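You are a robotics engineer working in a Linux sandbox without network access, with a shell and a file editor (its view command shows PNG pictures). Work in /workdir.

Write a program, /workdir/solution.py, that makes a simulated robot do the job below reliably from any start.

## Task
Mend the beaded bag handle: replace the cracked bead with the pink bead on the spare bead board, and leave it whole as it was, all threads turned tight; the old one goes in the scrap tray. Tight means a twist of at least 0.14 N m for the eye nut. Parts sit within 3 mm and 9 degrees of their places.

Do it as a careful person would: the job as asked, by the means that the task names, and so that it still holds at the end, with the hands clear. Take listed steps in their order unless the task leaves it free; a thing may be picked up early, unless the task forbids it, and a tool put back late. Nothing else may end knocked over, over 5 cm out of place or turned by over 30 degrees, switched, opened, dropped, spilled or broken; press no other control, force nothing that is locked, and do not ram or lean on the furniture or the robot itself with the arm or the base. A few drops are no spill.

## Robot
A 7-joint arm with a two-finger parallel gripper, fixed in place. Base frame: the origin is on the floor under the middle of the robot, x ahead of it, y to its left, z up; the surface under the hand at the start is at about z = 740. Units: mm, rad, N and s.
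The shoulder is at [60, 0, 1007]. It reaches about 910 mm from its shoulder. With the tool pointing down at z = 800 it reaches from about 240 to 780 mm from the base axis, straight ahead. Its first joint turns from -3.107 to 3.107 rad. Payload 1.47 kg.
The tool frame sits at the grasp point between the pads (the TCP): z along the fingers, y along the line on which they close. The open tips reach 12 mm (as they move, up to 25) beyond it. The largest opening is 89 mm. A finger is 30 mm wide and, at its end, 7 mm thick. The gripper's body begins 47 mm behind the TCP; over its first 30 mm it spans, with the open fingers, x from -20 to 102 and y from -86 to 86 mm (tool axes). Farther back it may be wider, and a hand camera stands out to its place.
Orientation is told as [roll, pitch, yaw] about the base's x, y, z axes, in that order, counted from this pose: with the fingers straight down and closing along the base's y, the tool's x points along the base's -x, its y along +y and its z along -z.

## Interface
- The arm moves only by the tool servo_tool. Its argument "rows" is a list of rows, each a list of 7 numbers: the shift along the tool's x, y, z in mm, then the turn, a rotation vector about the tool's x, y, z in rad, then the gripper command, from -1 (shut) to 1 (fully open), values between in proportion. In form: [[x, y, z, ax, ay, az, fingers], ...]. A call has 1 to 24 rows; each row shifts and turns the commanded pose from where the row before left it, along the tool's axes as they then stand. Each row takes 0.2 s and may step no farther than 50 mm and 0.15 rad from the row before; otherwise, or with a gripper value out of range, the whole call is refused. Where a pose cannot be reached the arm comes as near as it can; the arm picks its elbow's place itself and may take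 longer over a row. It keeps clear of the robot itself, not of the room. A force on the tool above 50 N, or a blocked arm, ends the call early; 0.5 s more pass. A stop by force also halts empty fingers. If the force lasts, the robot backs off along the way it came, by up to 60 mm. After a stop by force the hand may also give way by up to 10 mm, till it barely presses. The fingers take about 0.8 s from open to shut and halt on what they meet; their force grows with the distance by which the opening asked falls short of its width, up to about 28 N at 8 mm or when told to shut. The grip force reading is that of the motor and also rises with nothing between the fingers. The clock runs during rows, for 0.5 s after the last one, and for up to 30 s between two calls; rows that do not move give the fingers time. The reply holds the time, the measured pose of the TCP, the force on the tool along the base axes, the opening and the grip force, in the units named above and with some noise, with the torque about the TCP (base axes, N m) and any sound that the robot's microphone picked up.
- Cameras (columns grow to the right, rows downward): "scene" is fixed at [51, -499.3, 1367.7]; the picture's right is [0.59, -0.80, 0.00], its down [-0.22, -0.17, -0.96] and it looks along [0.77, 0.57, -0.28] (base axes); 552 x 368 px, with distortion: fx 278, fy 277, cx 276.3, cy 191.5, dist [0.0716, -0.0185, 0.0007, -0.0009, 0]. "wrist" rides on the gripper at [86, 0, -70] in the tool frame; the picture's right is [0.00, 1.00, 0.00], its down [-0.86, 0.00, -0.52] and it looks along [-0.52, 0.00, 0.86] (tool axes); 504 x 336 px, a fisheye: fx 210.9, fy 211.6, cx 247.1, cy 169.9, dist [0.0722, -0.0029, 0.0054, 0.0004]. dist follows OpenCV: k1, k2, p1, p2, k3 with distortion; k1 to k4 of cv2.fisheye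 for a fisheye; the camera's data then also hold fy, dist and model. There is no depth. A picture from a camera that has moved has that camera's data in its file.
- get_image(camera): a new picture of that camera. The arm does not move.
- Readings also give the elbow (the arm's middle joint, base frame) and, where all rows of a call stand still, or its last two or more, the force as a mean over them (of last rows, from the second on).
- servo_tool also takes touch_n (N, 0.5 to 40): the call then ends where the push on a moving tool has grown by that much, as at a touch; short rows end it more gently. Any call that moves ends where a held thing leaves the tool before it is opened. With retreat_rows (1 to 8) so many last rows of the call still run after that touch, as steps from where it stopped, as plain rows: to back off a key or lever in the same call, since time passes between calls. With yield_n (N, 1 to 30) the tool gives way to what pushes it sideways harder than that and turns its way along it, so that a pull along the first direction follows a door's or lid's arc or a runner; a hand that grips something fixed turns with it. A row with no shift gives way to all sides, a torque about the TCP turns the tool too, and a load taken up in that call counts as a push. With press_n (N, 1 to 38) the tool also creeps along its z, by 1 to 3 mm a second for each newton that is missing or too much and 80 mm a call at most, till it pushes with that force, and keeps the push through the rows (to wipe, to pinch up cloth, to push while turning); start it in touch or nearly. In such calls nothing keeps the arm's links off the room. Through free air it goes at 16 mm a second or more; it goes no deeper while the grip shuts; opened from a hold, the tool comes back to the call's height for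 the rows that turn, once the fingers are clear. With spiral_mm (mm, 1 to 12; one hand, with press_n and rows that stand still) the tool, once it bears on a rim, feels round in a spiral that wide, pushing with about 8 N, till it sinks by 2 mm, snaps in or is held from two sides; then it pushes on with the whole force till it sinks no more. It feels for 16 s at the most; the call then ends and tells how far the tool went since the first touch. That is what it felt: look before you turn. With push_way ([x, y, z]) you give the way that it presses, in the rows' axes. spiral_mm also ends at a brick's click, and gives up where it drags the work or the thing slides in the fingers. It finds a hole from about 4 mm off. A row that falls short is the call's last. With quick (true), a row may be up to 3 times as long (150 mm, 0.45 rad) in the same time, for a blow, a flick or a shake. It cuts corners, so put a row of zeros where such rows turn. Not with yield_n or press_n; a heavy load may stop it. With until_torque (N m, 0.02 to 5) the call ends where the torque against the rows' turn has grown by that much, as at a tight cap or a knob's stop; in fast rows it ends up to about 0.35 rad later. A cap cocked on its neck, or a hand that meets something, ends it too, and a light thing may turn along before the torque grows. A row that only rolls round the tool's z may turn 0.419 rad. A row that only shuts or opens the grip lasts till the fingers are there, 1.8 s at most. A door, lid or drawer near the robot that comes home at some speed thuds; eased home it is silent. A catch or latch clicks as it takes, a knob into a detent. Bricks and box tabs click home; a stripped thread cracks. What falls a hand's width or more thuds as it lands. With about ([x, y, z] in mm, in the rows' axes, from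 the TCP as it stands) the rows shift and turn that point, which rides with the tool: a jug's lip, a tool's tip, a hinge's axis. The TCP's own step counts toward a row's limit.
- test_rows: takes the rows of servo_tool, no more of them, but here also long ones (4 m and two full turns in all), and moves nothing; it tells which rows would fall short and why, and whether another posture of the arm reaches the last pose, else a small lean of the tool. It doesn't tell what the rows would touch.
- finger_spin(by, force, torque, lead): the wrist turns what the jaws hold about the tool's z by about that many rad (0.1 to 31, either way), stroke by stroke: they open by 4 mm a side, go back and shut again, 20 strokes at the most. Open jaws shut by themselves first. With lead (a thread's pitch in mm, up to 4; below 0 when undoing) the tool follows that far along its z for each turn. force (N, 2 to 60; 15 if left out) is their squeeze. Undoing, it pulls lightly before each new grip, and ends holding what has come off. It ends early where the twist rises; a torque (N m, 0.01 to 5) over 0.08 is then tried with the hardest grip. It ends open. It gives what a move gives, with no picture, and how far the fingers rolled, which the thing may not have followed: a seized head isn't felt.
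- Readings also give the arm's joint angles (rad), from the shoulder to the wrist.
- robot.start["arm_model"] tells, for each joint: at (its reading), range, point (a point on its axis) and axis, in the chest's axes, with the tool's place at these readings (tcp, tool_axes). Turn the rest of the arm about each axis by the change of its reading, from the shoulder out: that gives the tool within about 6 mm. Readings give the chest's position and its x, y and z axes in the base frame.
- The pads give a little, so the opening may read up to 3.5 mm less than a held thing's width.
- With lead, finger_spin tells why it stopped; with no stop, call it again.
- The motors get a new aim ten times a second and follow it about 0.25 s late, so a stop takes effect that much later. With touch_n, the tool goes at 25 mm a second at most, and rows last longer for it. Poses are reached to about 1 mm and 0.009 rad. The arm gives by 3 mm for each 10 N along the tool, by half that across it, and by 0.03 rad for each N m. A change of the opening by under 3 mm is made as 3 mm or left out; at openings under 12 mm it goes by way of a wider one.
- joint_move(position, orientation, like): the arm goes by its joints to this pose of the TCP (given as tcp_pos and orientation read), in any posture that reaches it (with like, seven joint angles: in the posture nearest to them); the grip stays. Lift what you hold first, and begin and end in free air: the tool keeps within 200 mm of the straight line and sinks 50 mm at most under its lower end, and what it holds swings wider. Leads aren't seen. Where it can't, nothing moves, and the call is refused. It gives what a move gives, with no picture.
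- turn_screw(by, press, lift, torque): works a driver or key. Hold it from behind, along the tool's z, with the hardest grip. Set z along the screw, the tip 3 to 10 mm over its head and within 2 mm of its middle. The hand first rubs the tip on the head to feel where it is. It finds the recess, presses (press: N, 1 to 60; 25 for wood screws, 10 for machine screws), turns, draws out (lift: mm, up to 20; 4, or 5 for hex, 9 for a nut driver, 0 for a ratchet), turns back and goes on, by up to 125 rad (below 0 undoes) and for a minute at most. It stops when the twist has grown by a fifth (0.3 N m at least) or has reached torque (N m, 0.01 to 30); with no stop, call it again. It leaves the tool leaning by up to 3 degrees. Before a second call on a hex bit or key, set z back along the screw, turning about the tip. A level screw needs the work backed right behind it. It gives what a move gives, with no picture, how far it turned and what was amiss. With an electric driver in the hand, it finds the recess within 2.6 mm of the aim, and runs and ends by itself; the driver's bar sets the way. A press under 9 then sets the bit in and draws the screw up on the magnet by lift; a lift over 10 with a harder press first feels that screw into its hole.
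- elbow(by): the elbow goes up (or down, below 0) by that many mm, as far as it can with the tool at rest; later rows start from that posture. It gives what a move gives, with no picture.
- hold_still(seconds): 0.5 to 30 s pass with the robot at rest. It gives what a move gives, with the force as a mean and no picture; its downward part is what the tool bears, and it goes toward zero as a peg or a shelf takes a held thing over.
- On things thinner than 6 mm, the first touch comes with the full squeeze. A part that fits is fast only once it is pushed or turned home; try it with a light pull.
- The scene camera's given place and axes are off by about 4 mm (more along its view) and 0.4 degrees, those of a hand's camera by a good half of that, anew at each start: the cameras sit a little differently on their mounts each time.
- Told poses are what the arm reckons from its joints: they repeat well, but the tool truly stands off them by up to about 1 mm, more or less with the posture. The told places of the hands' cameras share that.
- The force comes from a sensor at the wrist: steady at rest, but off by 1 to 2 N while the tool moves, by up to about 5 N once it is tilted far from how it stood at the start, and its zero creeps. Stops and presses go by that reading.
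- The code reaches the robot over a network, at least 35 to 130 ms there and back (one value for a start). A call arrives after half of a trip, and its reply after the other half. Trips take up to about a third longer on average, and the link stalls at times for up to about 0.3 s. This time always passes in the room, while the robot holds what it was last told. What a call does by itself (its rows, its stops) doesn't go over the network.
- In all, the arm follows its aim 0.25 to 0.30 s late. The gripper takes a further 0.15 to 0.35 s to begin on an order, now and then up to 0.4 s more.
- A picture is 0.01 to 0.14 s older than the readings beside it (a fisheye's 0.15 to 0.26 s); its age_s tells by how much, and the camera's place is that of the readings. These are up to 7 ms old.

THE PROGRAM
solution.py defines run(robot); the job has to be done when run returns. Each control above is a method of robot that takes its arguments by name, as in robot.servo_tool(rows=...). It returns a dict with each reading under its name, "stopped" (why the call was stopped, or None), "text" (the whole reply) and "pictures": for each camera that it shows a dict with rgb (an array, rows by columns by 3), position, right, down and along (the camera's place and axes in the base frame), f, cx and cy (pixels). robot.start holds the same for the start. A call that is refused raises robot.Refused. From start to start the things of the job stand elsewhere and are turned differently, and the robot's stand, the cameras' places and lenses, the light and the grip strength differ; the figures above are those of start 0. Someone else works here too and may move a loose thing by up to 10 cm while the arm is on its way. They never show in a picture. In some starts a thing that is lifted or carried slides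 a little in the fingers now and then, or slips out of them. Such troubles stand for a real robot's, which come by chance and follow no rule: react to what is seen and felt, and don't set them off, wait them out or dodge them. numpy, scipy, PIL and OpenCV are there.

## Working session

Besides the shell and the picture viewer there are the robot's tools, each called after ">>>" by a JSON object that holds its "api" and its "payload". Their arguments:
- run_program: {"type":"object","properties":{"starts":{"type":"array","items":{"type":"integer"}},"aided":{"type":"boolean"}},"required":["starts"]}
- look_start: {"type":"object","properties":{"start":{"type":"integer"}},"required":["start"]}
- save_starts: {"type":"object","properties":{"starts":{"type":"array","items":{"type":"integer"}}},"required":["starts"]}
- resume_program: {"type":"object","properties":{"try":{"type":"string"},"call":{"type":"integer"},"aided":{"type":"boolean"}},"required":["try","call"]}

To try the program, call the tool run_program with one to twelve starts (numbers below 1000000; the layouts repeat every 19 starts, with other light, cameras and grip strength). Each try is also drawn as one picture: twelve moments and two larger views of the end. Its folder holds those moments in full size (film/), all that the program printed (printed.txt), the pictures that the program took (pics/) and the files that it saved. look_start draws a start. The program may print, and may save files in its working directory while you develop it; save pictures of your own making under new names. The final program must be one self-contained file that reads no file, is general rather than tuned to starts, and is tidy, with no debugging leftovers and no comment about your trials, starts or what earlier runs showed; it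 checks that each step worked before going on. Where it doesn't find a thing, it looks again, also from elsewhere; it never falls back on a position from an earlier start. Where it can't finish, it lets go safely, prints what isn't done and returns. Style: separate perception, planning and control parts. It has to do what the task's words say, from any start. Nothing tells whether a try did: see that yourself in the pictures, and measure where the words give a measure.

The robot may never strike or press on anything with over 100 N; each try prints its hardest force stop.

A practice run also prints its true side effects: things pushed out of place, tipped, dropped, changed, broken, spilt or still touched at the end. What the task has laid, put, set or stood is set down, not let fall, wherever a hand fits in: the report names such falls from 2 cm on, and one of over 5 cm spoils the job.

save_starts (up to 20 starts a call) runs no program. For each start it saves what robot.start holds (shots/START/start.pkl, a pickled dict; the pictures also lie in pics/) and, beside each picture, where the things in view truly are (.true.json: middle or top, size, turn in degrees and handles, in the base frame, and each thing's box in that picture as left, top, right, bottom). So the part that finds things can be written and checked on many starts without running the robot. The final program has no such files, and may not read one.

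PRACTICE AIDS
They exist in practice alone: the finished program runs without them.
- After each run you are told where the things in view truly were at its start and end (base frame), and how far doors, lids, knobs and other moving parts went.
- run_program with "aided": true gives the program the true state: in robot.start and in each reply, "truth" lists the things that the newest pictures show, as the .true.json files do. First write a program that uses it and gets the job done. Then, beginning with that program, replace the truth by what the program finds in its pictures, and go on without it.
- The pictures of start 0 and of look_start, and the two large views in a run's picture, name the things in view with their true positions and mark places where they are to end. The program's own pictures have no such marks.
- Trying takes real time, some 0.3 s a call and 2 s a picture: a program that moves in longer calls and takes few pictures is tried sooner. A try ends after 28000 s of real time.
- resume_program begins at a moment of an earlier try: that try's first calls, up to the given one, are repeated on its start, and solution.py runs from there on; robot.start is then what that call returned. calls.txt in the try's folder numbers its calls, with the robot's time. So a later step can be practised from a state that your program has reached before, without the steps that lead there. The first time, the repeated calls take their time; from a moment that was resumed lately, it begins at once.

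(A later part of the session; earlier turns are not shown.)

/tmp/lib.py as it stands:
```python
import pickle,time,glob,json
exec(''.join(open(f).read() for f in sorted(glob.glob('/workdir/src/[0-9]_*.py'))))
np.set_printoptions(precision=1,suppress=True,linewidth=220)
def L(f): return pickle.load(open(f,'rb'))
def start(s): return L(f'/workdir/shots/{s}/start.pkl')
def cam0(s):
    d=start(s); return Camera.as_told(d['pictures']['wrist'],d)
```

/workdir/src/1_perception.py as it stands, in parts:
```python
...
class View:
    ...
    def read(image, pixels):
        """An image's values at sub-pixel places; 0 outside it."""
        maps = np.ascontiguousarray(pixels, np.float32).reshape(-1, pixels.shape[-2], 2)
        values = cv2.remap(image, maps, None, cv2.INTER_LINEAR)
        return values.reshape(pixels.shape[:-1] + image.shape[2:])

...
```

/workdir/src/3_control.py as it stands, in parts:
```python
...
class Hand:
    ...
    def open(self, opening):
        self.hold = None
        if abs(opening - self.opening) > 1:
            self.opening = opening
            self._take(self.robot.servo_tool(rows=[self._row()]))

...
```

```bash
cd /workdir; for s in 247 252 259 261; do echo "== $s"; grep -E "^CYCLE|^DROP|PRINT" runs/024_start$s/log.txt | cut -c1-170; done
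```

```text
== 247
DROP 0 teal bead near [646.  364.9 988.8] t=337.4
  PRINT setback: the teal bead slipped out of the fingers
CYCLE 0 teal bead ok 80 s
DROP 1 cream bead near [665.5 313.2 988.8] t=417.8
  PRINT setback: the cream bead slipped out of the fingers
CYCLE 1 cream bead ok 182 s
  PRINT setback: the eye nut slipped out of the fingers
DROP 2 eye nut near [625.4 240.4 988.8] t=632.7
  PRINT setback: the eye nut slipped out of the fingers
  PRINT setback: the fingers met something on their way down
  PRINT setback: the fingers met something on their way down
  PRINT setback: the fingers met something on their way down
  PRINT setback: the fingers met something on their way down
  PRINT setback: the fingers met something on their way down
  PRINT setback: the fingers met something on their way down
  PRINT setback: the fingers met something on their way down
  PRINT setback: the fingers met something on their way down
CYCLE 2 eye nut FAILED GiveUp('too many setbacks in one step') 
DROP 3 pink bead near [690.4 390.5 988.8] t=732.5
  PRINT setback: the pink bead slipped out of the fingers
CYCLE 3 pink bead ok 86 s
DROP 4 cream bead near [696.4 476.1 922.3] t=817.2
  PRINT setback: the cream bead slipped out of the fingers
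CYCLE 4 cream bead ok 178 s
DROP 5 cream bead near [643.9 253.6 988.8] t=991.4
  PRINT setback: the cream bead slipped out of the fingers
CYCLE 5 cream bead FAILED GiveUp('the hand cannot get at the cream bead') 
CYCLE 6 spacer bead FAILED GiveUp('the hand cannot get at the spacer bead') 
DROP 7 pink bead near [723.5 406.9 988.8] t=1172.3
  PRINT setback: the pink bead slipped out of the fingers
CYCLE 7 pink bead FAILED GiveUp('the hand cannot get at the pink bead') 
DROP 8 spacer bead near [650.3 346.2 988.8] t=1237.0
  PRINT setback: the spacer bead slipped out of the fingers
  PRINT setback: the spacer bead is not between the fingers
  PRINT setback: the spacer bead is not between the fingers
  PRINT setback: the spacer bead is not between the fingers
  PRINT setback: the fingers missed the spacer bead
  PRINT setback: the spacer bead is not between the fingers
  PRINT setback: the fingers missed the spacer bead
  PRINT setback: the spacer bead is not between the fingers
  PRINT setback: the spacer bead is not between the fingers
  PRINT setback: the spacer bead is not between the fingers
CYCLE 8 spacer bead FAILED GiveUp('too many setbacks in one step') 
DROP 9 teal bead near [646.8 336.7 988.8] t=1514.9
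  PRINT setback: the teal bead slipped out of the fingers
  PRINT setback: the fingers met something on their way down
  PRINT setback: the fingers met something on their way down
CYCLE 9 teal bead ok 132 s
DROP 10 teal bead near [639.2 422.8 955.2] t=1641.1
  PRINT setback: the teal bead slipped out of the fingers
CYCLE 10 teal bead ok 74 s
DROP 11 teal bead near [646.7 336.5 988.8] t=1714.7
  PRINT setback: the teal bead slipped out of the fingers
CYCLE 11 teal bead ok 146 s
DROP 12 teal bead near [639.6 422.9 921.7] t=1860.6
  PRINT setback: the teal bead slipped out of the fingers
  PRINT setback: the arm fell short of a pose
  PRINT setback: the arm fell short of a pose
  PRINT setback: the arm fell short of a pose
  PRINT setback: the arm fell short of a pose
  PRINT setback: the arm fell short of a pose
  PRINT setback: the arm fell short of a pose
  PRINT setback: the arm fell short of a pose
  PRINT setback: the arm fell short of a pose
  PRINT setback: the arm fell short of a pose
CYCLE 12 teal bead FAILED GiveUp('too many setbacks in one step') 
== 252
DROP 0 eye nut near [551.9 308.1 958. ] t=330.9
  PRINT setback: the eye nut slipped out of the fingers
  PRINT setback: the fingers met something on their way down
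  PRINT setback: the fingers met something on their way down
  PRINT setback: the fingers met something on their way down
  PRINT setback: the fingers met something on their way down
  PRINT setback: the fingers met something on their way down
  PRINT setback: the fingers met something on their way down
  PRINT setback: the fingers met something on their way down
  PRINT setback: the fingers met something on their way down
  PRINT setback: the fingers met something on their way down
CYCLE 0 eye nut FAILED GiveUp('too many setbacks in one step') 
DROP 1 spacer bead near [543.2 153.1 989.2] t=439.9
  PRINT setback: the spacer bead slipped out of the fingers
CYCLE 1 spacer bead ok 101 s
DROP 2 teal bead near [545.2 365.6 955.6] t=539.6
  PRINT setback: the teal bead slipped out of the fingers
CYCLE 2 teal bead ok 108 s
DROP 3 teal bead near [546.1 365.6 922.1] t=646.9
  PRINT setback: the teal bead slipped out of the fingers
  PRINT setback: the fingers met something on their way down
  PRINT setback: the fingers met something on their way down
  PRINT setback: the fingers missed the teal bead
CYCLE 3 teal bead FAILED GiveUp('the hand cannot get at the teal bead') 
DROP 4 pink bead near [579.3 205.9 989.2] t=780.5
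  PRINT setback: the pink bead slipped out of the fingers
  PRINT setback: the fingers met something on their way down
  PRINT setback: the fingers met something on their way down
  PRINT setback: the fingers missed the pink bead
  PRINT setback: the arm fell short of a pose
  PRINT setback: the arm fell short of a pose
  PRINT setback: the arm fell short of a pose
  PRINT setback: the arm fell short of a pose
CYCLE 4 pink bead FAILED GiveUp('the hand could not be freed') 
  PRINT setback: the arm fell short of a pose
  PRINT setback: the arm fell short of a pose
CYCLE 5 spacer bead FAILED GiveUp('the hand cannot get at the spacer bead') 
DROP 6 spacer bead near [567.4 201.9 989.2] t=973.0
  PRINT setback: the spacer bead slipped out of the fingers
CYCLE 6 spacer bead ok 79 s
DROP 7 cream bead near [551.1 420.  989.2] t=1047.3
  PRINT setback: the cream bead slipped out of the fingers
  PRINT setback: the arm fell short of a pose
  PRINT setback: the arm fell short of a pose
  PRINT setback: the arm fell short of a pose
  PRINT setback: the arm fell short of a pose
  PRINT setback: the arm fell short of a pose
  PRINT setback: the arm fell short of a pose
  PRINT setback: the arm fell short of a pose
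  PRINT setback: the arm fell short of a pose
  PRINT setback: the arm fell short of a pose
CYCLE 7 cream bead FAILED GiveUp('too many setbacks in one step') 
  PRINT setback: the fingers met something on their way down
  PRINT setback: the fingers met something on their way down
DROP 8 spacer bead near [589.5 352.2 955.1] t=1326.7
  PRINT setback: the spacer bead slipped out of the fingers
  PRINT setback: the fingers met something on their way down
  PRINT setback: the fingers met something on their way down
  PRINT setback: the fingers met something on their way down
  PRINT setback: the fingers met something on their way down
  PRINT setback: the fingers met something on their way down
  PRINT setback: the fingers met something on their way down
CYCLE 8 spacer bead ok 357 s
DROP 9 spacer bead near [561.3 368.4 921. ] t=1638.9
  PRINT setback: the spacer bead slipped out of the fingers
CYCLE 9 spacer bead ok 120 s
DROP 10 spacer bead near [550.4 181.5 989.2] t=1758.9
  PRINT setback: the spacer bead slipped out of the fingers
CYCLE 10 spacer bead ok 77 s
DROP 11 spacer bead near [563.8 336.4 989.2] t=1834.6
  PRINT setback: the spacer bead slipped out of the fingers
CYCLE 11 spacer bead ok 89 s
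DROP 12 spacer bead near [550.4 181.5 989.2] t=1923.7
  PRINT setback: the spacer bead slipped out of the fingers
CYCLE 12 spacer bead ok 76 s
DROP 13 spacer bead near [563.9 303.8 989.2] t=1999.7
  PRINT setback: the spacer bead slipped out of the fingers
CYCLE 13 spacer bead ok 79 s
== 259
DROP 0 spacer bead near [575.4 215.8 989. ] t=326.5
  PRINT setback: the spacer bead slipped out of the fingers
  PRINT setback: the fingers met something on their way down
  PRINT setback: the fingers met something on their way down
CYCLE 0 spacer bead ok 115 s
DROP 1 teal bead near [544.7 278.1 989. ] t=441.0
  PRINT setback: the teal bead slipped out of the fingers
CYCLE 1 teal bead FAILED GiveUp('the hand cannot get at the teal bead') 
DROP 2 spacer bead near [567.2 157.4 989. ] t=498.7
  PRINT setback: the spacer bead slipped out of the fingers
CYCLE 2 spacer bead ok 77 s
DROP 3 eye nut near [548.7 253.  989. ] t=580.9
  PRINT setback: the eye nut slipped out of the fingers
  PRINT setback: the fingers met something on their way down
  PRINT setback: the fingers met something on their way down
  PRINT setback: the fingers met something on their way down
  PRINT setback: the fingers met something on their way down
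  PRINT setback: the fingers met something on their way down
  PRINT setback: the fingers met something on their way down
  PRINT setback: the fingers met something on their way down
  PRINT setback: the fingers met something on their way down
  PRINT setback: the fingers met something on their way down
CYCLE 3 eye nut FAILED GiveUp('too many setbacks in one step') 
DROP 4 cream bead near [559.  246.2 989. ] t=691.6
  PRINT setback: the cream bead slipped out of the fingers
CYCLE 4 cream bead FAILED GiveUp('the hand cannot get at the cream bead') 
DROP 5 spacer bead near [621.3 330.9 989. ] t=780.8
  PRINT setback: the spacer bead slipped out of the fingers
CYCLE 5 spacer bead FAILED GiveUp('the hand cannot get at the spacer bead') 
DROP 6 spacer bead near [589.2 244.3 989. ] t=831.3
  PRINT setback: the spacer bead slipped out of the fingers
CYCLE 6 spacer bead ok 79 s
DROP 7 pink bead near [585.7 242.  989. ] t=995.8
  PRINT setback: the pink bead slipped out of the fingers
CYCLE 7 pink bead FAILED GiveUp('the hand cannot get at the pink bead') 
DROP 8 spacer bead near [554.2 161.3 989. ] t=1052.0
  PRINT setback: the spacer bead slipped out of the fingers
CYCLE 8 spacer bead ok 74 s
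DROP 9 spacer bead near [558.2 250.4 989. ] t=1125.8
  PRINT setback: the spacer bead slipped out of the fingers
CYCLE 9 spacer bead ok 111 s
DROP 10 spacer bead near [558.2 251.5 989. ] t=1237.2
  PRINT setback: the spacer bead slipped out of the fingers
  PRINT setback: the fingers met something on their way down
  PRINT setback: the fingers met something on their way down
  PRINT setback: the fingers met something on their way down
CYCLE 10 spacer bead ok 181 s
DROP 11 spacer bead near [540.3 377.6 989. ] t=1418.1
  PRINT setback: the spacer bead slipped out of the fingers
CYCLE 11 spacer bead ok 78 s
DROP 12 spacer bead near [539.7 377.  989. ] t=1496.7
  PRINT setback: the spacer bead slipped out of the fingers
CYCLE 12 spacer bead ok 84 s
DROP 13 spacer bead near [544.5 104.3 989. ] t=1579.2
  PRINT setback: the spacer bead slipped out of the fingers
CYCLE 13 spacer bead ok 77 s
== 261
DROP 0 eye nut near [ 487.8 -366.1  988.9] t=332.5
  PRINT setback: the eye nut slipped out of the fingers
  PRINT setback: the fingers met something on their way down
  PRINT setback: the fingers met something on their way down
  PRINT setback: the fingers met something on their way down
  PRINT setback: the fingers met something on their way down
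  PRINT setback: the fingers met something on their way down
  PRINT setback: the fingers met something on their way down
  PRINT setback: the fingers met something on their way down
  PRINT setback: the fingers met something on their way down
  PRINT setback: the fingers met something on their way down
CYCLE 0 eye nut FAILED GiveUp('too many setbacks in one step') 
DROP 1 teal bead near [ 682.  -296.3  921.8] t=442.5
  PRINT setback: the teal bead slipped out of the fingers
CYCLE 1 teal bead ok 73 s
DROP 2 cream bead near [ 593.7 -405.3  988.9] t=517.9
  PRINT setback: the cream bead slipped out of the fingers
CYCLE 2 cream bead FAILED GiveUp('the cream bead was not found') 
DROP 3 teal bead near [ 681.3 -296.9  955.3] t=817.8
  PRINT setback: the teal bead slipped out of the fingers
CYCLE 3 teal bead ok 181 s
DROP 4 spacer bead near [ 658.5 -333.4  988.9] t=994.9
  PRINT setback: the spacer bead slipped out of the fingers
  PRINT setback: the spacer bead is not between the fingers
  PRINT setback: the fingers missed the spacer bead
  PRINT setback: the fingers missed the spacer bead
  PRINT setback: the spacer bead is not between the fingers
  PRINT setback: the spacer bead is not between the fingers
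  PRINT setback: the spacer bead is not between the fingers
  PRINT setback: the spacer bead is not between the fingers
  PRINT setback: the spacer bead is not between the fingers
  PRINT setback: the spacer bead is not between the fingers
CYCLE 4 spacer bead FAILED GiveUp('too many setbacks in one step') 
DROP 5 pink bead near [ 723.4 -336.3  988.9] t=1298.9
  PRINT setback: the pink bead slipped out of the fingers
CYCLE 5 pink bead ok 77 s
DROP 6 teal bead near [ 609.1 -376.3  988.9] t=1379.7
  PRINT setback: the teal bead slipped out of the fingers
CYCLE 6 teal bead ok 84 s
DROP 7 teal bead near [ 589.8 -395.6  988.9] t=1453.3
  PRINT setback: the teal bead slipped out of the fingers
  PRINT setback: the teal bead is not between the fingers
  PRINT setback: the teal bead is not between the fingers
  PRINT setback: the teal bead is not between the fingers
  PRINT setback: the teal bead is not between the fingers
  PRINT setback: the fingers missed the teal bead
  PRINT setback: the fingers missed the teal bead
  PRINT setback: the teal bead is not between the fingers
  PRINT setback: the teal bead is not between the fingers
  PRINT setback: the teal bead is not between the fingers
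CYCLE 7 teal bead FAILED GiveUp('too many setbacks in one step') 
DROP 8 spacer bead near [ 657.3 -341.   988.9] t=1803.9
  PRINT setback: the spacer bead slipped out of the fingers
CYCLE 8 spacer bead ok 82 s
DROP 9 spacer bead near [ 682.  -294.8  954.8] t=1878.5
  PRINT setback: the spacer bead slipped out of the fingers
CYCLE 9 spacer bead ok 74 s
  PRINT setback: the spacer bead is not between the fingers
  PRINT setback: the spacer bead is not between the fingers
  PRINT setback: the spacer bead is not between the fingers
  PRINT setback: the fingers missed the spacer bead
  PRINT setback: the spacer bead is not between the fingers
  PRINT setback: the spacer bead is not between the fingers
  PRINT setback: the spacer bead is not between the fingers
  PRINT setback: the fingers missed the spacer bead
  PRINT setback: the spacer bead is not between the fingers
  PRINT setback: the spacer bead is not between the fingers
CYCLE 10 spacer bead FAILED GiveUp('too many setbacks in one step') 
DROP 11 pink bead near [ 722.4 -335.9  922.2] t=2323.5
  PRINT setback: the pink bead slipped out of the fingers
CYCLE 11 pink bead ok 86 s
DROP 12 pink bead near [ 637.5 -349.5  988.9] t=2402.7
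  PRINT setback: the pink bead slipped out of the fingers
CYCLE 12 pink bead FAILED GiveUp('the hand cannot get at the pink bead') 
```

```bash
cd /workdir; cat > dev/cyc.py <<'E'
import sys,re
run,cyc=sys.argv[1],int(sys.argv[2]); mx=int(sys.argv[3]) if len(sys.argv)>3 else 60
L=open(f'runs/{run}/log.txt').read().split('\n')
end=[i for i,l in enumerate(L) if l.startswith(f'CYCLE {cyc} ')][0]
st=[i for i,l in enumerate(L[:end]) if l.startswith(f'DROP {cyc} ')]
st=st[0] if st else max([0]+[i for i,l in enumerate(L[:end]) if l.startswith('CYCLE')])
out=[re.sub(r' q=\[.*','',l)[:200] for l in L[st:end+1] if 'raised' not in l]
print('\n'.join(out[:mx])); 
if len(out)>mx: print('...',len(out)-mx,'more;',out[-1])
E
for c in 2 5 6 7 8 12; do python3 dev/cyc.py 024_start247 $c 24; echo; done
```

```text
DROP 2 eye nut near [625.4 240.4 988.8] t=632.7
  _take STOP None thud
  PRINT setback: the eye nut slipped out of the fingers
  feel True off [ 0.2 -0.2  7.1] F [0.3, 0.5, 0.8]
  feel True off [ 1.2 -0.6  7.1] F [0.2, 0.3, 1.1]
  PRINT setback: the fingers met something on their way down
  feel True off [-0.5  0.5  7.3] F [0.2, 0.4, 1.3]
  feel True off [-0.4  0.5  7.3] F [0.0, 0.3, 0.9]
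  PRINT setback: the fingers met something on their way down
  feel True off [-0.3 -0.3  7. ] F [0.1, 0.6, 1.0]
  feel True off [1.1 0.5 7.2] F [0.0, 0.5, 0.8]
  PRINT setback: the fingers met something on their way down
  feel True off [-0.5 -0.1  7.1] F [-0.2, 0.5, 1.2]
  feel True off [0.2 0.1 7. ] F [-0.1, 0.3, 1.1]
  PRINT setback: the fingers met something on their way down
  feel True off [0.1 0.3 7.1] F [0.2, 0.3, 0.8]
  feel True off [1.  0.6 7.3] F [-0.2, 0.1, 0.5]
  PRINT setback: the fingers met something on their way down
  feel True off [-0.3 -0.4  7.1] F [0.1, 0.6, 0.6]
  feel True off [0.7 0.2 7.1] F [-0.1, 0.4, 0.9]
  PRINT setback: the fingers met something on their way down
  feel True off [-0.8 -0.2  7.1] F [0.0, 0.5, 1.0]
  feel True off [-0.3  0.3  7.1] F [0.3, 0.5, 1.0]
  PRINT setback: the fingers met something on their way down
... 4 more; CYCLE 2 eye nut FAILED GiveUp('too many setbacks in one step') 

DROP 5 cream bead near [643.9 253.6 988.8] t=991.4
  _take STOP None thud
  PRINT setback: the cream bead slipped out of the fingers
LOOK 69 _pinch_on_rod/look_from/_look2 t=1001.9 tcp=[644.0, 253.5, 977.2]
  fit_rod_tip [651.  250.4] 1.26 | truth teal bead err [ 1.  -0.6] z 789.0 yaw -89.0 tilt 0
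  shut_on False 5.6 of 32.0
LOOK 70 overview/look_from/_look2 t=1016.9 tcp=[578.5, 258.7, 1050.2]
LOOK 71 _inspect/look_from/_look2 t=1023.4 tcp=[686.4, 253.5, 953.9]
  recognise None
  recognise None
LOOK 72 _inspect/look_from/_look2 t=1033.2 tcp=[810.1, 136.5, 819.0]
  recognise None
  recognise None
LOOK 73 _inspect/look_from/_look2 t=1045.1 tcp=[698.1, 55.0, 819.4]
  recognise None
  recognise None
  raise_elbow [ 1.  -0.5 -0.3  2.3 -0.4  1.1  0.9] off [-0.1 -0.3 -0.4]
LOOK 74 overview/look_from/_look2 t=1054.3 tcp=[392.5, 184.8, 1049.6]
  raise_elbow [ 0.  -0.3 -0.   2.4  0.6  1.6 -2.4] off [ 0.5 -0.1  0.3]
LOOK 75 _inspect/look_from/_look2 t=1067.9 tcp=[300.9, 129.6, 818.3]
  recognise None
  recognise None
LOOK 76 _inspect/look_from/_look2 t=1073.7 tcp=[301.8, 102.0, 819.0]
  recognise None
... 20 more; CYCLE 5 cream bead FAILED GiveUp('the hand cannot get at the cream bead') 

CYCLE 5 cream bead FAILED GiveUp('the hand cannot get at the cream bead') 
LOOK 84 _inspect/look_from/_look2 t=1147.4 tcp=[642.0, 531.3, 818.0]
  recognise spacer bead [645.3 527.9] floor 744 upright -7 | truth spacer bead err [ 0.3 -0.1] z 748.0 yaw -62.0 tilt 0
  pick None
CYCLE 6 spacer bead FAILED GiveUp('the hand cannot get at the spacer bead') 

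DROP 7 pink bead near [723.5 406.9 988.8] t=1172.3
  _take STOP None thud
  PRINT setback: the pink bead slipped out of the fingers
LOOK 88 _pinch_on_rod/look_from/_look2 t=1183.8 tcp=[644.0, 253.9, 976.0]
  fit_rod_tip [651.  250.6] 1.25 | truth teal bead err [ 1.  -0.4] z 789.0 yaw -89.0 tilt 0
  shut_on False 5.6 of 27.0
LOOK 89 overview/look_from/_look2 t=1199.4 tcp=[579.3, 258.5, 1049.4]
LOOK 90 _inspect/look_from/_look2 t=1207.2 tcp=[714.7, 447.0, 822.4]
  recognise pink bead [729.4 463.7] floor 744 lying 102 | truth pink bead err [0.4 0.7] z 757.0 yaw -168.0 tilt 90
LOOK 91 _inspect/look_from/_look2 t=1214.5 tcp=[722.2, 463.6, 823.0]
  recognise pink bead [729.4 463.6] floor 744 lying 102 | truth pink bead err [0.4 0.6] z 757.0 yaw -168.0 tilt 90
  pick None
CYCLE 7 pink bead FAILED GiveUp('the hand cannot get at the pink bead') 

DROP 8 spacer bead near [650.3 346.2 988.8] t=1237.0
  _take STOP None thud
  PRINT setback: the spacer bead slipped out of the fingers
LOOK 94 _pinch_on_rod/look_from/_look2 t=1249.0 tcp=[643.6, 254.3, 972.7]
  fit_rod_tip [650.8 250.6] 1.27 | truth teal bead err [ 0.8 -0.4] z 789.0 yaw -89.0 tilt 0
  shut_on False 5.6 of 18.0
LOOK 95 overview/look_from/_look2 t=1264.4 tcp=[578.9, 258.4, 1049.9]
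LOOK 96 _inspect/look_from/_look2 t=1271.9 tcp=[582.9, 230.9, 814.4]
  recognise spacer bead [586.4 229.3] floor 740 lying 90 | truth eye nut err [0.4 4.3] z 758.0 yaw 141.0 tilt 0
  pick swing -1.94 tilt -0.44 ready False
LOOK 97 _take_from_table/_pick/_look2 t=1283.7 tcp=[586.1, 227.5, 771.5]
  fit_body spacer bead [-3.5  4.5] 1.40
  PRINT setback: the spacer bead is not between the fingers
LOOK 98 _inspect/look_from/_look2 t=1293.7 tcp=[578.6, 230.8, 814.4]
  recognise spacer bead [583.5 221.9] floor 740 lying 50 | truth eye nut err [-2.5 -3.1] z 758.0 yaw 141.0 tilt 0
LOOK 99 _inspect/look_from/_look2 t=1299.5 tcp=[577.1, 224.3, 814.3]
  recognise spacer bead [586.9 229.2] floor 740 lying 88 | truth eye nut err [0.9 4.2] z 758.0 yaw 141.0 tilt 0
LOOK 100 _inspect/look_from/_look2 t=1301.8 tcp=[580.2, 231.8, 814.7]
  recognise spacer bead [584.5 229. ] floor 740 lying 112 | truth eye nut err [-1.5  4. ] z 758.0 yaw 141.0 tilt 0
  pick swing 1.73 tilt -0.44 ready False
LOOK 101 _take_from_table/_pick/_look2 t=1317.5 tcp=[583.4, 230.9, 771.6]
  fit_body spacer bead [-3.5  5. ] 1.42
  PRINT setback: the spacer bead is not between the fingers
LOOK 102 _inspect/look_from/_look2 t=1331.4 tcp=[577.2, 230.0, 814.3]
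... 44 more; CYCLE 8 spacer bead FAILED GiveUp('too many setbacks in one step') 

DROP 12 teal bead near [639.6 422.9 921.7] t=1860.6
  PRINT setback: the teal bead slipped out of the fingers
LOOK 144 _pinch_on_rod/look_from/_look2 t=1872.5 tcp=[643.6, 253.6, 975.3]
  fit_rod_tip [651.1 250.6] 1.21 | truth teal bead err [ 1.1 -0.4] z 789.0 yaw -89.0 tilt 0
  shut_on False 5.6 of 22.0
LOOK 145 overview/look_from/_look2 t=1887.6 tcp=[578.9, 258.5, 1050.7]
LOOK 146 _inspect/look_from/_look2 t=1894.7 tcp=[646.0, 421.2, 820.9]
  recognise teal bead [654.3 434.4] floor 744 lying 76 | truth teal bead err [ 0.3 -0.6] z 754.0 yaw 169.0 tilt 90
  raise_elbow [ 0.9  0.9 -0.2  1.4 -1.   0.6  1.8] off [ 0.3 -0.2 -0.1]
LOOK 147 _inspect/look_from/_look2 t=1898.2 tcp=[646.8, 435.8, 821.1]
  recognise teal bead [654.  434.7] floor 744 lying 78 | truth teal bead err [-0.  -0.3] z 754.0 yaw 169.0 tilt 90
  pick swing -2.36 tilt -0.44 ready False
  PRINT setback: the arm fell short of a pose
LOOK 148 _inspect/look_from/_look2 t=1906.4 tcp=[646.7, 435.3, 821.8]
  recognise teal bead [654.2 434.6] floor 744 lying 80 | truth teal bead err [ 0.2 -0.4] z 754.0 yaw 169.0 tilt 90
  pick swing -2.32 tilt -0.44 ready False
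  PRINT setback: the arm fell short of a pose
  raise_elbow [ 1.   0.6 -0.3  1.4 -0.7  0.8  1.4] off [0.1 0.3 0.8]
LOOK 149 _inspect/look_from/_look2 t=1915.6 tcp=[646.6, 435.8, 821.7]
  recognise teal bead [654.2 434.4] floor 744 lying 80 | truth teal bead err [ 0.2 -0.6] z 754.0 yaw 169.0 tilt 90
  pick swing -2.32 tilt -0.44 ready False
  PRINT setback: the arm fell short of a pose
LOOK 150 _inspect/look_from/_look2 t=1924.5 tcp=[646.8, 436.5, 822.8]
  recognise teal bead [654.2 434.5] floor 744 lying 80 | truth teal bead err [ 0.2 -0.5] z 754.0 yaw 169.0 tilt 90
... 26 more; CYCLE 12 teal bead FAILED GiveUp('too many setbacks in one step') 
```

```bash
cd /workdir; python3 dev/cyc.py 024_start247 5 60 | tail -22; for c in 3 4 5 7; do python3 dev/cyc.py 024_start252 $c 36; echo; done
```

```text
LOOK 76 _inspect/look_from/_look2 t=1073.7 tcp=[301.8, 102.0, 819.0]
  recognise None
  recognise None
  raise_elbow [ 0.5 -0.4  0.4  2.4 -0.4  1.7  2.4] off [0.4 0.1 0.2]
LOOK 77 _inspect/look_from/_look2 t=1089.1 tcp=[295.3, 90.0, 818.6]
  recognise None
  recognise None
LOOK 78 overview/look_from/_look2 t=1097.5 tcp=[630.2, 64.5, 1049.7]
LOOK 79 _inspect/look_from/_look2 t=1104.7 tcp=[703.1, 41.0, 818.6]
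  recognise None
  recognise None
LOOK 80 _inspect/look_from/_look2 t=1110.9 tcp=[680.5, 130.7, 818.5]
  recognise None
  recognise None
LOOK 81 _inspect/look_from/_look2 t=1122.9 tcp=[699.4, 225.9, 864.0]
  recognise None
  recognise None
LOOK 82 overview/look_from/_look2 t=1131.5 tcp=[469.2, 426.7, 1050.8]
LOOK 83 _inspect/look_from/_look2 t=1138.8 tcp=[634.3, 553.2, 822.5]
  recognise cream bead [644.3 553.8] floor 744 lying 2 | truth cream bead err [ 0.3 -0.2] z 759.0 yaw 93.0 tilt 90
  pick None
CYCLE 5 cream bead FAILED GiveUp('the hand cannot get at the cream bead') 
DROP 3 teal bead near [546.1 365.6 922.1] t=646.9
  PRINT setback: the teal bead slipped out of the fingers
LOOK 34 _pinch_on_rod/look_from/_look2 t=658.5 tcp=[543.1, 152.5, 975.4]
  fit_rod_tip [550.1 149.1] 1.31 | truth teal bead err [ 0.1 -0.9] z 789.0 yaw -89.0 tilt 0
  shut_on False 5.7 of 22.0
LOOK 35 overview/look_from/_look2 t=674.0 tcp=[479.5, 164.7, 1050.7]
LOOK 36 _inspect/look_from/_look2 t=681.0 tcp=[533.7, 319.1, 821.2]
  recognise teal bead [540. 329.] floor 744 lying 70 | truth teal bead err [-0. -1.] z 754.0 yaw 160.0 tilt 90
LOOK 37 _inspect/look_from/_look2 t=683.3 tcp=[532.3, 328.8, 821.5]
  recognise teal bead [540. 329.] floor 744 lying 66 | truth teal bead err [-0. -1.] z 754.0 yaw 160.0 tilt 90
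  pick swing -2.33 tilt 0.40 ready False
  feel True off [-0.4  0.3 26.3] F [0.2, 0.1, 1.7]
  feel True off [ 0.5  0.6 25.8] F [0.0, 0.2, 3.0]
  PRINT setback: the fingers met something on their way down
LOOK 38 _inspect/look_from/_look2 t=703.9 tcp=[531.5, 328.8, 821.5]
  recognise teal bead [539.7 329.3] floor 744 lying 70 | truth teal bead err [-0.3 -0.7] z 754.0 yaw 160.0 tilt 90
  pick swing 1.07 tilt 0.00 ready False
  feel True off [-0.2  0.2  5.4] F [0.3, -0.3, 2.2]
  feel True off [-0.3 -0.2  5.4] F [0.7, -0.2, 2.0]
  PRINT setback: the fingers met something on their way down
LOOK 39 _inspect/look_from/_look2 t=728.9 tcp=[530.9, 329.6, 821.4]
  recognise teal bead [540.1 329. ] floor 744 lying 70 | truth teal bead err [ 0.1 -1. ] z 754.0 yaw 160.0 tilt 90
  pick swing 1.07 tilt 0.40 ready False
  feel True off [-0.3  0.3  4.7] F [0.2, -0.2, 1.4]
LOOK 40 _take_from_table/_pick/_look2 t=742.8 tcp=[540.0, 332.7, 776.2]
  fit_body teal bead [2.7 0.5] 2.49
  shut_on False 23.7 of 22.0
  PRINT setback: the fingers missed the teal bead
LOOK 41 _inspect/look_from/_look2 t=761.1 tcp=[532.4, 329.2, 821.7]
  recognise teal bead [542.  323.5] floor 744 lying 96 | truth teal bead err [-0.  -1.5] z 755.0 yaw -171.0 tilt 90
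  pick None
CYCLE 3 teal bead FAILED GiveUp('the hand cannot get at the teal bead') 

DROP 4 pink bead near [579.3 205.9 989.2] t=780.5
  _take STOP None thud
  PRINT setback: the pink bead slipped out of the fingers
LOOK 45 _pinch_on_rod/look_from/_look2 t=791.7 tcp=[543.1, 153.5, 976.6]
  fit_rod_tip [550.5 149.2] 1.33 | truth teal bead err [ 0.5 -0.8] z 789.0 yaw -89.0 tilt 0
  shut_on False 5.7 of 27.0
LOOK 46 overview/look_from/_look2 t=806.9 tcp=[480.2, 164.3, 1051.1]
LOOK 47 overview/look_from/_look2 t=810.4 tcp=[397.9, 141.8, 1050.8]
LOOK 48 overview/look_from/_look2 t=814.6 tcp=[505.1, -30.3, 1050.2]
LOOK 49 _inspect/look_from/_look2 t=824.3 tcp=[768.3, 84.1, 818.7]
  recognise pink bead [777.6  92.6] floor 740 lying 76 | truth pink bead err [ 0.6 -2.4] z 753.0 yaw 168.0 tilt 90
  pick swing 0.82 tilt 0.82 ready False
  feel True off [ 0.4  0.6 12. ] F [-0.5, 0.4, 1.6]
  feel True off [-0.5 -0.9  3.8] F [-0.6, 0.1, 1.7]
  PRINT setback: the fingers met something on their way down
LOOK 50 _inspect/look_from/_look2 t=839.5 tcp=[776.2, 84.5, 818.8]
  recognise pink bead [778.3  92.9] floor 740 lying 78 | truth pink bead err [ 1.3 -2.1] z 753.0 yaw 168.0 tilt 90
  pick swing 0.84 tilt 0.40 ready False
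  feel True off [ 0.1  1.  24. ] F [-1.5, 0.0, 2.3]
  feel True off [-0.5 -0.1  7.8] F [-0.3, 0.0, 2.1]
  PRINT setback: the fingers met something on their way down
LOOK 51 _inspect/look_from/_look2 t=857.7 tcp=[775.9, 85.9, 818.5]
  recognise pink bead [776.2  92.5] floor 740 lying 70 | truth pink bead err [ 1.2 -1.5] z 753.0 yaw 161.0 tilt 90
  pick swing -2.18 tilt -0.44 ready False
LOOK 52 _take_from_table/_pick/_look2 t=877.0 tcp=[771.4, 83.3, 771.7]
  fit_body pink bead [-1.3 -2.5] 1.80
  shut_on False 28.9 of 27.0
  PRINT setback: the fingers missed the pink bead
LOOK 53 _inspect/look_from/_look2 t=896.0 tcp=[773.9, 84.9, 819.0]
  recognise pink bead [776.2  92.3] floor 740 lying 72 | truth pink bead err [ 1.2 -1.7] z 753.0 yaw 161.0 tilt 90
  pick swing -2.14 tilt -0.44 ready False
LOOK 54 _take_from_table/_pick/_look2 t=913.1 tcp=[771.9, 83.7, 771.3]
  fit_body pink bead [-1.5 -2.7] 1.80
  shut_on True 26.8 of 27.0
  _set_down [636.  321.1] floor 744 swing -0.82 tilt 0.92 upright
  PRINT setback: the arm fell short of a pose
... 7 more; CYCLE 4 pink bead FAILED GiveUp('the hand could not be freed') 

CYCLE 4 pink bead FAILED GiveUp('the hand could not be freed') 
  _set_down [636.  321.1] floor 744 swing -0.82 tilt 0.92 upright
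  PRINT setback: the arm fell short of a pose
  _set_down [636.  321.1] floor 744 swing -0.82 tilt 0.92 upright
  PRINT setback: the arm fell short of a pose
  _set_down [636.  321.1] floor 744 swing -0.82 tilt 0.92 upright
  feel True off [0.2 0.3 4.9] F [-0.3, -0.1, 1.9]
LOOK 55 _inspect/look_from/_look2 t=943.8 tcp=[572.8, 324.7, 819.1]
  recognise spacer bead [559.2 310. ] floor 744 lying 74 | truth eye nut err [0.2 3. ] z 762.0 yaw 166.0 tilt 0
LOOK 56 _inspect/look_from/_look2 t=949.3 tcp=[552.4, 312.6, 818.8]
  recognise spacer bead [559.9 311.4] floor 744 lying 74 | truth eye nut err [0.9 4.4] z 762.0 yaw 166.0 tilt 0
  pick None
CYCLE 5 spacer bead FAILED GiveUp('the hand cannot get at the spacer bead') 

DROP 7 cream bead near [551.1 420.  989.2] t=1047.3
  _take STOP None thud
  PRINT setback: the cream bead slipped out of the fingers
LOOK 66 _pinch_on_rod/look_from/_look2 t=1058.2 tcp=[543.2, 153.3, 976.5]
  fit_rod_tip [549.8 149. ] 1.29 | truth teal bead err [-0.2 -1. ] z 789.0 yaw -89.0 tilt 0
  shut_on False 5.7 of 32.0
LOOK 67 overview/look_from/_look2 t=1074.0 tcp=[479.6, 164.0, 1051.1]
LOOK 68 _inspect/look_from/_look2 t=1085.8 tcp=[601.1, 147.8, 864.0]
  recognise None
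  recognise None
  raise_elbow [ 1.9  0.1 -1.8  2.2 -1.   0.7  1.7] off [ 0.3  0.2 -0.1]
LOOK 69 _inspect/look_from/_look2 t=1101.6 tcp=[595.1, -7.1, 818.9]
  recognise None
  recognise None
  raise_elbow [ 2.5 -0.4 -2.6  1.7  0.7  0.9 -1.6] off [-0.3 -0.5  0.6]
LOOK 70 _inspect/look_from/_look2 t=1115.0 tcp=[701.2, 29.9, 819.1]
  recognise None
  recognise None
  raise_elbow [ 3.   0.6 -2.7  2.4  0.2  1.1  0.4] off [ 0.1 -0.4 -0.7]
LOOK 71 overview/look_from/_look2 t=1124.8 tcp=[398.0, 141.1, 1050.1]
  PRINT setback: the arm fell short of a pose
  raise_elbow [ 3.   0.7 -2.6  2.4  0.2  1.1  0.4] off [-0.1  0.3 -0.3]
LOOK 72 overview/look_from/_look2 t=1134.9 tcp=[383.1, 177.9, 1050.4]
  raise_elbow [ 2.7  0.5 -2.7  2.5  0.5  1.9 -2.8] off [-0.4  0.   0. ]
LOOK 73 _inspect/look_from/_look2 t=1148.5 tcp=[209.5, 135.4, 819.2]
  recognise None
  recognise None
  PRINT setback: the arm fell short of a pose
  raise_elbow [ 3.   0.7 -2.5  2.3  0.4  1.2  0.3] off [-0.5 -0.1 -0.1]
LOOK 74 overview/look_from/_look2 t=1168.8 tcp=[346.5, 240.5, 1050.4]
  raise_elbow [ 2.9  0.4 -2.6  2.4  0.6  1.8 -2.7] off [-0.1  0.3  0.4]
LOOK 75 _inspect/look_from/_look2 t=1182.2 tcp=[207.4, 202.2, 819.3]
  recognise None
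  recognise None
  raise_elbow [ 2.7  0.5 -2.5  2.4  0.6  1.9 -2.8] off [ 0.3  0.  -0.1]
LOOK 76 _inspect/look_from/_look2 t=1188.8 tcp=[207.2, 174.9, 819.7]
... 28 more; CYCLE 7 cream bead FAILED GiveUp('too many setbacks in one step') 
```

```bash
cd /workdir; for c in 1 4 5 7; do python3 dev/cyc.py 024_start259 $c 30; echo; done; python3 dev/cyc.py 024_start261 2 14;  python3 dev/cyc.py 024_start261 7 22; python3 dev/cyc.py 024_start261 12 22
```

```text
DROP 1 teal bead near [544.7 278.1 989. ] t=441.0
  _take STOP None thud
  PRINT setback: the teal bead slipped out of the fingers
LOOK 22 _pinch_on_rod/look_from/_look2 t=452.9 tcp=[543.9, 104.4, 975.9]
  fit_rod_tip [550.8 100. ] 1.29 | truth teal bead err [ 0.8 -0. ] z 789.0 yaw -88.0 tilt 0
  shut_on False 5.8 of 22.0
LOOK 23 overview/look_from/_look2 t=468.8 tcp=[480.9, 121.6, 1050.1]
LOOK 24 _inspect/look_from/_look2 t=475.9 tcp=[544.6, 309.1, 821.6]
  recognise teal bead [552.3 327.6] floor 744 lying 170 | truth teal bead err [0.3 0.6] z 754.0 yaw -10.0 tilt 90
LOOK 25 _inspect/look_from/_look2 t=481.6 tcp=[545.0, 329.7, 821.5]
  recognise teal bead [552.  327.6] floor 744 lying 168 | truth teal bead err [-0.   0.6] z 754.0 yaw -10.0 tilt 90
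  pick None
CYCLE 1 teal bead FAILED GiveUp('the hand cannot get at the teal bead') 

DROP 4 cream bead near [559.  246.2 989. ] t=691.6
  _take STOP None thud
  PRINT setback: the cream bead slipped out of the fingers
LOOK 37 _pinch_on_rod/look_from/_look2 t=702.2 tcp=[543.8, 104.3, 977.0]
  fit_rod_tip [550.7 100.2] 1.26 | truth teal bead err [0.7 0.2] z 789.0 yaw -89.0 tilt 0
  shut_on False 5.8 of 32.0
LOOK 38 overview/look_from/_look2 t=718.1 tcp=[481.9, 121.1, 1050.0]
LOOK 39 _inspect/look_from/_look2 t=729.9 tcp=[598.2, 93.9, 864.3]
  recognise None
  recognise None
  raise_elbow [ 1.9  0.3 -1.9  2.3 -0.8  0.4  1.4] off [-0.1 -0.5  0.5]
LOOK 40 _inspect/look_from/_look2 t=744.6 tcp=[598.6, -46.5, 818.8]
  recognise None
  recognise None
  raise_elbow [ 1.5  0.2 -1.   2.1 -0.9  0.5  1.5] off [0.6 0.7 0.9]
LOOK 41 _inspect/look_from/_look2 t=752.9 tcp=[596.6, 280.3, 823.1]
  recognise cream bead [611.4 299.1] floor 744 lying 24 | truth cream bead err [0.4 0.1] z 759.0 yaw -67.0 tilt 90
  raise_elbow [ 1.1  0.7 -0.4  1.2 -0.5  1.5  1.8] off [-0.3  0.4  0.3]
LOOK 42 _inspect/look_from/_look2 t=761.3 tcp=[607.6, 305.5, 823.0]
  recognise cream bead [611.1 298.8] floor 744 lying 24 | truth cream bead err [ 0.1 -0.2] z 759.0 yaw -67.0 tilt 90
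  pick None
CYCLE 4 cream bead FAILED GiveUp('the hand cannot get at the cream bead') 

DROP 5 spacer bead near [621.3 330.9 989. ] t=780.8
  _take STOP None thud
  PRINT setback: the spacer bead slipped out of the fingers
LOOK 45 _pinch_on_rod/look_from/_look2 t=792.4 tcp=[543.8, 104.7, 972.7]
  fit_rod_tip [550.5 100.1] 1.29 | truth teal bead err [0.5 0.1] z 789.0 yaw -89.0 tilt 0
  shut_on False 5.8 of 18.0
  raise_elbow [ 0.9 -0.4 -0.5  2.2 -0.4  1.1  0.8] off [-0.1  0.3  0.2]
LOOK 46 overview/look_from/_look2 t=807.9 tcp=[481.1, 121.6, 1050.4]
LOOK 47 _inspect/look_from/_look2 t=815.1 tcp=[536.7, 236.0, 818.6]
  recognise spacer bead [545.2 239.7] floor 744 lying 68 | truth eye nut err [-0.8 -6.3] z 762.0 yaw 170.0 tilt 0
  pick None
CYCLE 5 spacer bead FAILED GiveUp('the hand cannot get at the spacer bead') 

DROP 7 pink bead near [585.7 242.  989. ] t=995.8
  _take STOP None thud
  PRINT setback: the pink bead slipped out of the fingers
LOOK 62 _pinch_on_rod/look_from/_look2 t=1007.6 tcp=[544.6, 104.4, 976.3]
  fit_rod_tip [550.7  99.8] 1.27 | truth teal bead err [ 0.7 -0.2] z 789.0 yaw -89.0 tilt 0
  shut_on False 5.8 of 27.0
LOOK 63 overview/look_from/_look2 t=1022.7 tcp=[481.6, 121.5, 1050.7]
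LOOK 64 _inspect/look_from/_look2 t=1029.6 tcp=[564.0, 283.0, 821.9]
  recognise pink bead [573.2 298.4] floor 744 lying 42 | truth pink bead err [ 0.2 -0.6] z 757.0 yaw 132.0 tilt 90
LOOK 65 _inspect/look_from/_look2 t=1035.1 tcp=[564.7, 300.7, 822.4]
  recognise pink bead [573.1 298.3] floor 744 lying 44 | truth pink bead err [ 0.1 -0.7] z 757.0 yaw 132.0 tilt 90
  pick None
CYCLE 7 pink bead FAILED GiveUp('the hand cannot get at the pink bead') 

DROP 2 cream bead near [ 593.7 -405.3  988.9] t=517.9
  _take STOP None thud
  PRINT setback: the cream bead slipped out of the fingers
LOOK 21 _pinch_on_rod/look_from/_look2 t=528.8 tcp=[564.6, -417.3, 976.9]
  fit_rod_tip [ 565.6 -424.9] 1.28 | truth cracked bead err [ 0.6 -0.9] z 811.0 yaw -135.0 tilt 0
  shut_on False 5.5 of 32.0
LOOK 22 overview/look_from/_look2 t=544.7 tcp=[534.4, -359.7, 1049.9]
LOOK 23 _inspect/look_from/_look2 t=551.4 tcp=[597.2, -448.0, 954.2]
  recognise None
  recognise None
LOOK 24 _inspect/look_from/_look2 t=558.5 tcp=[456.6, -601.2, 818.4]
  recognise None
  recognise None
LOOK 25 _inspect/look_from/_look2 t=571.3 tcp=[572.5, -615.6, 819.3]
... 70 more; CYCLE 2 cream bead FAILED GiveUp('the cream bead was not found') 
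DROP 7 teal bead near [ 589.8 -395.6  988.9] t=1453.3
  _take STOP None thud
  PRINT setback: the teal bead slipped out of the fingers
LOOK 106 _pinch_on_rod/look_from/_look2 t=1465.0 tcp=[564.7, -417.1, 975.1]
  fit_rod_tip [ 566.1 -424.8] 1.31 | truth cracked bead err [ 0.1 -0.8] z 811.0 yaw -136.0 tilt 0
  shut_on False 5.5 of 22.0
LOOK 107 overview/look_from/_look2 t=1481.2 tcp=[535.2, -359.5, 1049.3]
LOOK 108 _inspect/look_from/_look2 t=1488.3 tcp=[562.2, -447.5, 988.9]
  recognise None
  recognise teal bead [ 577.  -444.3] floor 776 lying 118 | truth cracked bead err [ 11.  -20.3] z 811.0 yaw -136.0 tilt 0
LOOK 109 _inspect/look_from/_look2 t=1492.4 tcp=[576.1, -436.6, 968.3]
  recognise teal bead [ 595.2 -423.6] floor 776 lying 132 | truth cracked bead err [29.2  0.4] z 811.0 yaw -136.0 tilt 0
LOOK 110 _inspect/look_from/_look2 t=1496.7 tcp=[594.1, -416.0, 988.7]
  recognise teal bead [ 573.6 -396.4] floor 776 lying 134 | truth cracked bead err [ 7.6 27.6] z 811.0 yaw -136.0 tilt 0
LOOK 111 _inspect/look_from/_look2 t=1499.0 tcp=[595.4, -413.8, 987.8]
  recognise teal bead [ 573.5 -396.1] floor 776 lying 132 | truth cracked bead err [ 7.5 27.9] z 811.0 yaw -136.0 tilt 0
LOOK 112 _inspect/look_from/_look2 t=1503.8 tcp=[571.8, -388.6, 833.5]
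  recognise None
  recognise None
LOOK 113 _inspect/look_from/_look2 t=1513.8 tcp=[528.9, -428.2, 853.0]
  recognise None
  recognise None
... 58 more; CYCLE 7 teal bead FAILED GiveUp('too many setbacks in one step') 
DROP 12 pink bead near [ 637.5 -349.5  988.9] t=2402.7
  _take STOP None thud
  PRINT setback: the pink bead slipped out of the fingers
LOOK 188 _pinch_on_rod/look_from/_look2 t=2414.0 tcp=[565.3, -417.2, 976.5]
  fit_rod_tip [ 565.7 -424.9] 1.31 | truth cracked bead err [-0.3 -0.9] z 811.0 yaw -135.0 tilt 0
  shut_on False 5.5 of 27.0
LOOK 189 overview/look_from/_look2 t=2430.7 tcp=[534.7, -359.7, 1050.1]
LOOK 190 _inspect/look_from/_look2 t=2438.3 tcp=[659.6, -319.9, 822.1]
  recognise pink bead [ 671.4 -319.7] floor 744 lying 34 | truth pink bead err [ 0.4 -1.7] z 759.0 yaw -1.0 tilt 117
LOOK 191 _inspect/look_from/_look2 t=2440.6 tcp=[668.7, -312.1, 822.2]
  recognise pink bead [ 670.4 -319.8] floor 744 lying 126 | truth pink bead err [-0.6 -1.8] z 759.0 yaw -1.0 tilt 117
  pick None
CYCLE 12 pink bead FAILED GiveUp('the hand cannot get at the pink bead') 
```

```bash
cd /workdir; python3 dev/show.py /tmp/a.png 3 1 - 024_start247:83,91 024_start252:37,49 024_start259:25,42,65 024_start261:191,22
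```

```text
(no output)
```

View /tmp/a.png

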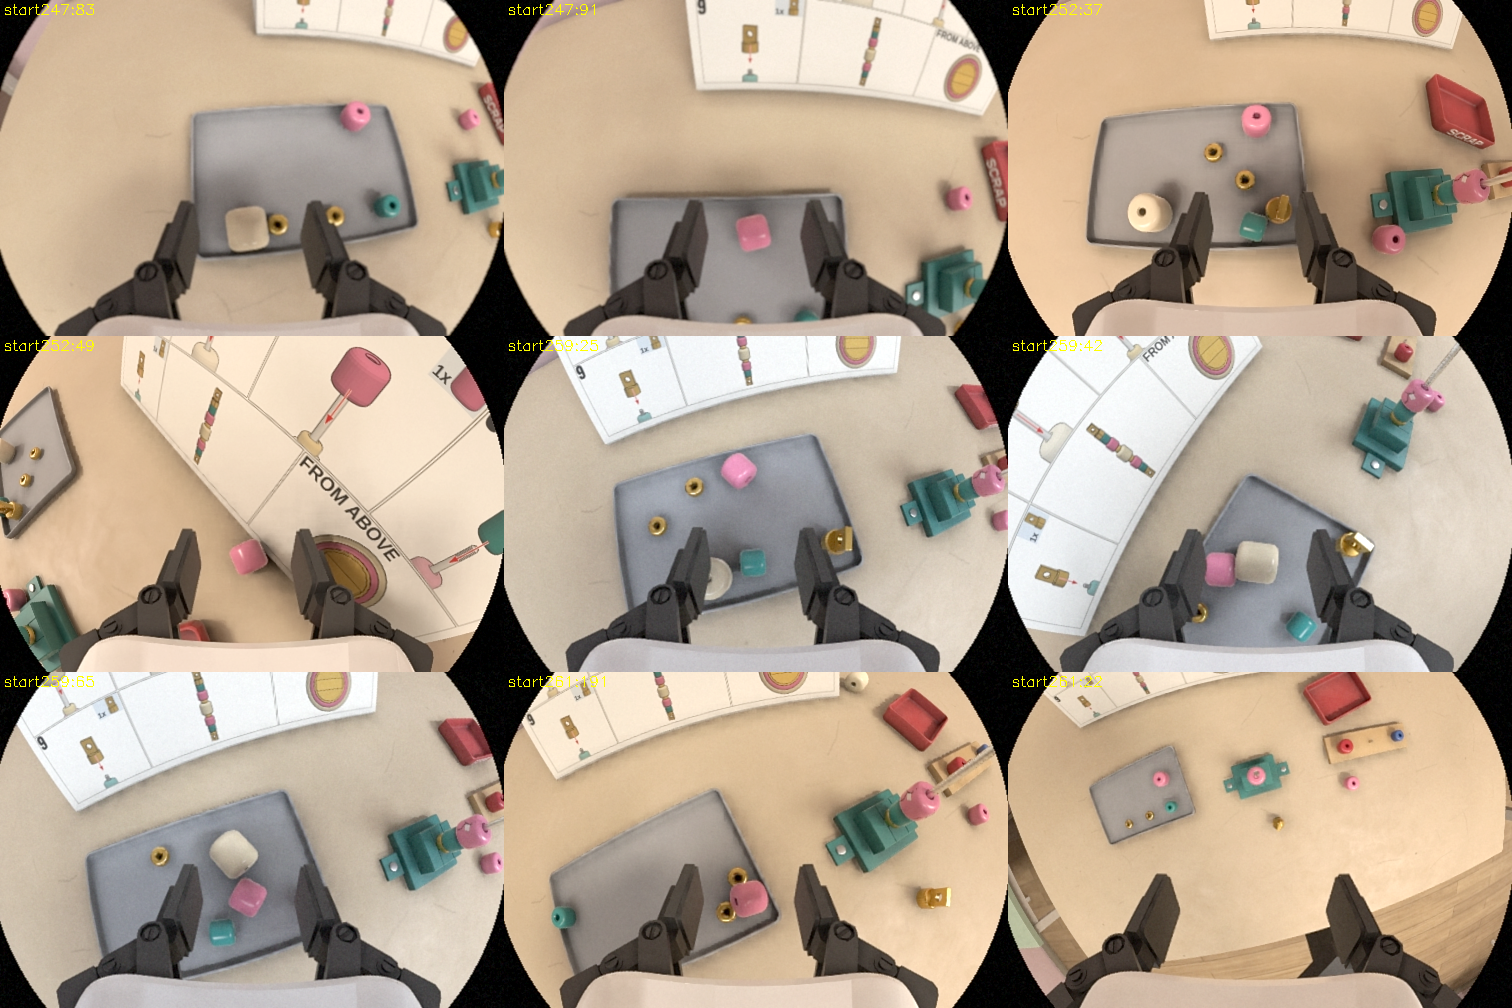

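```bash
cd /workdir; cat /tmp/lib.py; cat dev/sub.py; python3 - <<'E'
import pickle
d=pickle.load(open('runs/024_start252/snap_003.pkl','rb'))
for t in d['truth']: print({k:v for k,v in t.items() if k not in('box',)})
E
ls shots | head -50; nproc
```

```text
import pickle,time,glob,json
exec(''.join(open(f).read() for f in sorted(glob.glob('/workdir/src/[0-9]_*.py'))))
np.set_printoptions(precision=1,suppress=True,linewidth=220)
def L(f): return pickle.load(open(f,'rb'))
def start(s): return L(f'/workdir/shots/{s}/start.pkl')
def cam0(s):
    d=start(s); return Camera.as_told(d['pictures']['wrist'],d)
def sub(p, pairs):
    p='/workdir/'+p; s=open(p).read()
    for a,b in pairs:
        assert s.count(a)==1,(p,a,s.count(a))
        s=s.replace(a,b)
    open(p,'w').write(s)
{'name': 'teal bead', 'centre': [550.0, 150.0, 789.0], 'size': [22.0, 21.0, 20.0], 'yaw': -90.0, 'tilt': 0, 'foot_top_z': [779.0, 799.0]}
{'name': 'pink bead', 'centre': [516.0, 204.0, 752.0], 'size': [27.0, 26.0, 24.0], 'yaw': 27.0, 'tilt': 0, 'foot_top_z': [740.0, 764.0]}
{'name': 'cream bead', 'centre': [550.0, 150.0, 848.0], 'size': [32.0, 30.0, 32.0], 'yaw': -90.0, 'tilt': 0, 'foot_top_z': [832.0, 864.0]}
{'name': 'pink bead', 'centre': [550.0, 150.0, 885.0], 'size': [27.0, 26.0, 24.0], 'yaw': -90.0, 'tilt': 0, 'foot_top_z': [873.0, 897.0]}
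{'name': 'teal bead', 'centre': [550.0, 150.0, 907.0], 'size': [22.0, 21.0, 20.0], 'yaw': -90.0, 'tilt': 0, 'foot_top_z': [897.0, 917.0]}
{'name': 'eye nut', 'centre': [550.0, 150.0, 935.0], 'size': [22.0, 22.0, 36.0], 'yaw': -90.0, 'tilt': 0, 'foot_top_z': [917.0, 953.0]}
{'name': 'cracked bead', 'centre': [550.0, 150.0, 811.0], 'size': [27.0, 26.0, 24.0], 'yaw': -90.0, 'tilt': 0, 'foot_top_z': [799.0, 823.0]}
{'name': 'scrap tray', 'top': [659.0, 35.0, 744.0], 'size': [98.0, 68.0], 'yaw': -106.0}
{'name': 'red bead', 'centre': [560.0, -20.0, 764.0], 'size': [27.0, 26.0, 24.0], 'yaw': -90.0, 'tilt': 0, 'foot_top_z': [752.0, 776.0]}
{'name': 'scrap tray', 'centre': [659.0, 35.0, 752.0], 'size': [110.0, 80.0, 25.0], 'yaw': -106.0, 'tilt': 0, 'foot_top_z': [740.0, 765.0]}
{'name': 'spare bead board', 'centre': [560.0, -80.0, 751.0], 'size': [180.0, 50.0, 22.0], 'yaw': -90.0, 'tilt': 0, 'foot_top_z': [740.0, 762.0]}
{'name': 'bead tray', 'centre': [590.0, 390.0, 746.0], 'size': [220.0, 140.0, 12.0], 'yaw': -90.0, 'tilt': 0, 'foot_top_z': [740.0, 752.0]}
{'name': 'leaflet', 'centre': [882.0, 175.0, 873.0], 'size': [420.0, 193.0, 265.0], 'yaw': -85.0, 'tilt': 0, 'foot_top_z': [740.0, 1005.0]}
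{'name': 'blue bead', 'centre': [560.0, -140.0, 762.0], 'size': [22.0, 21.0, 20.0], 'yaw': -90.0, 'tilt': 0, 'foot_top_z': [752.0, 772.0]}
0
1
10
11
12
13
14
15
16
17
18
2
3
4
5
6
7
8
9
2
```

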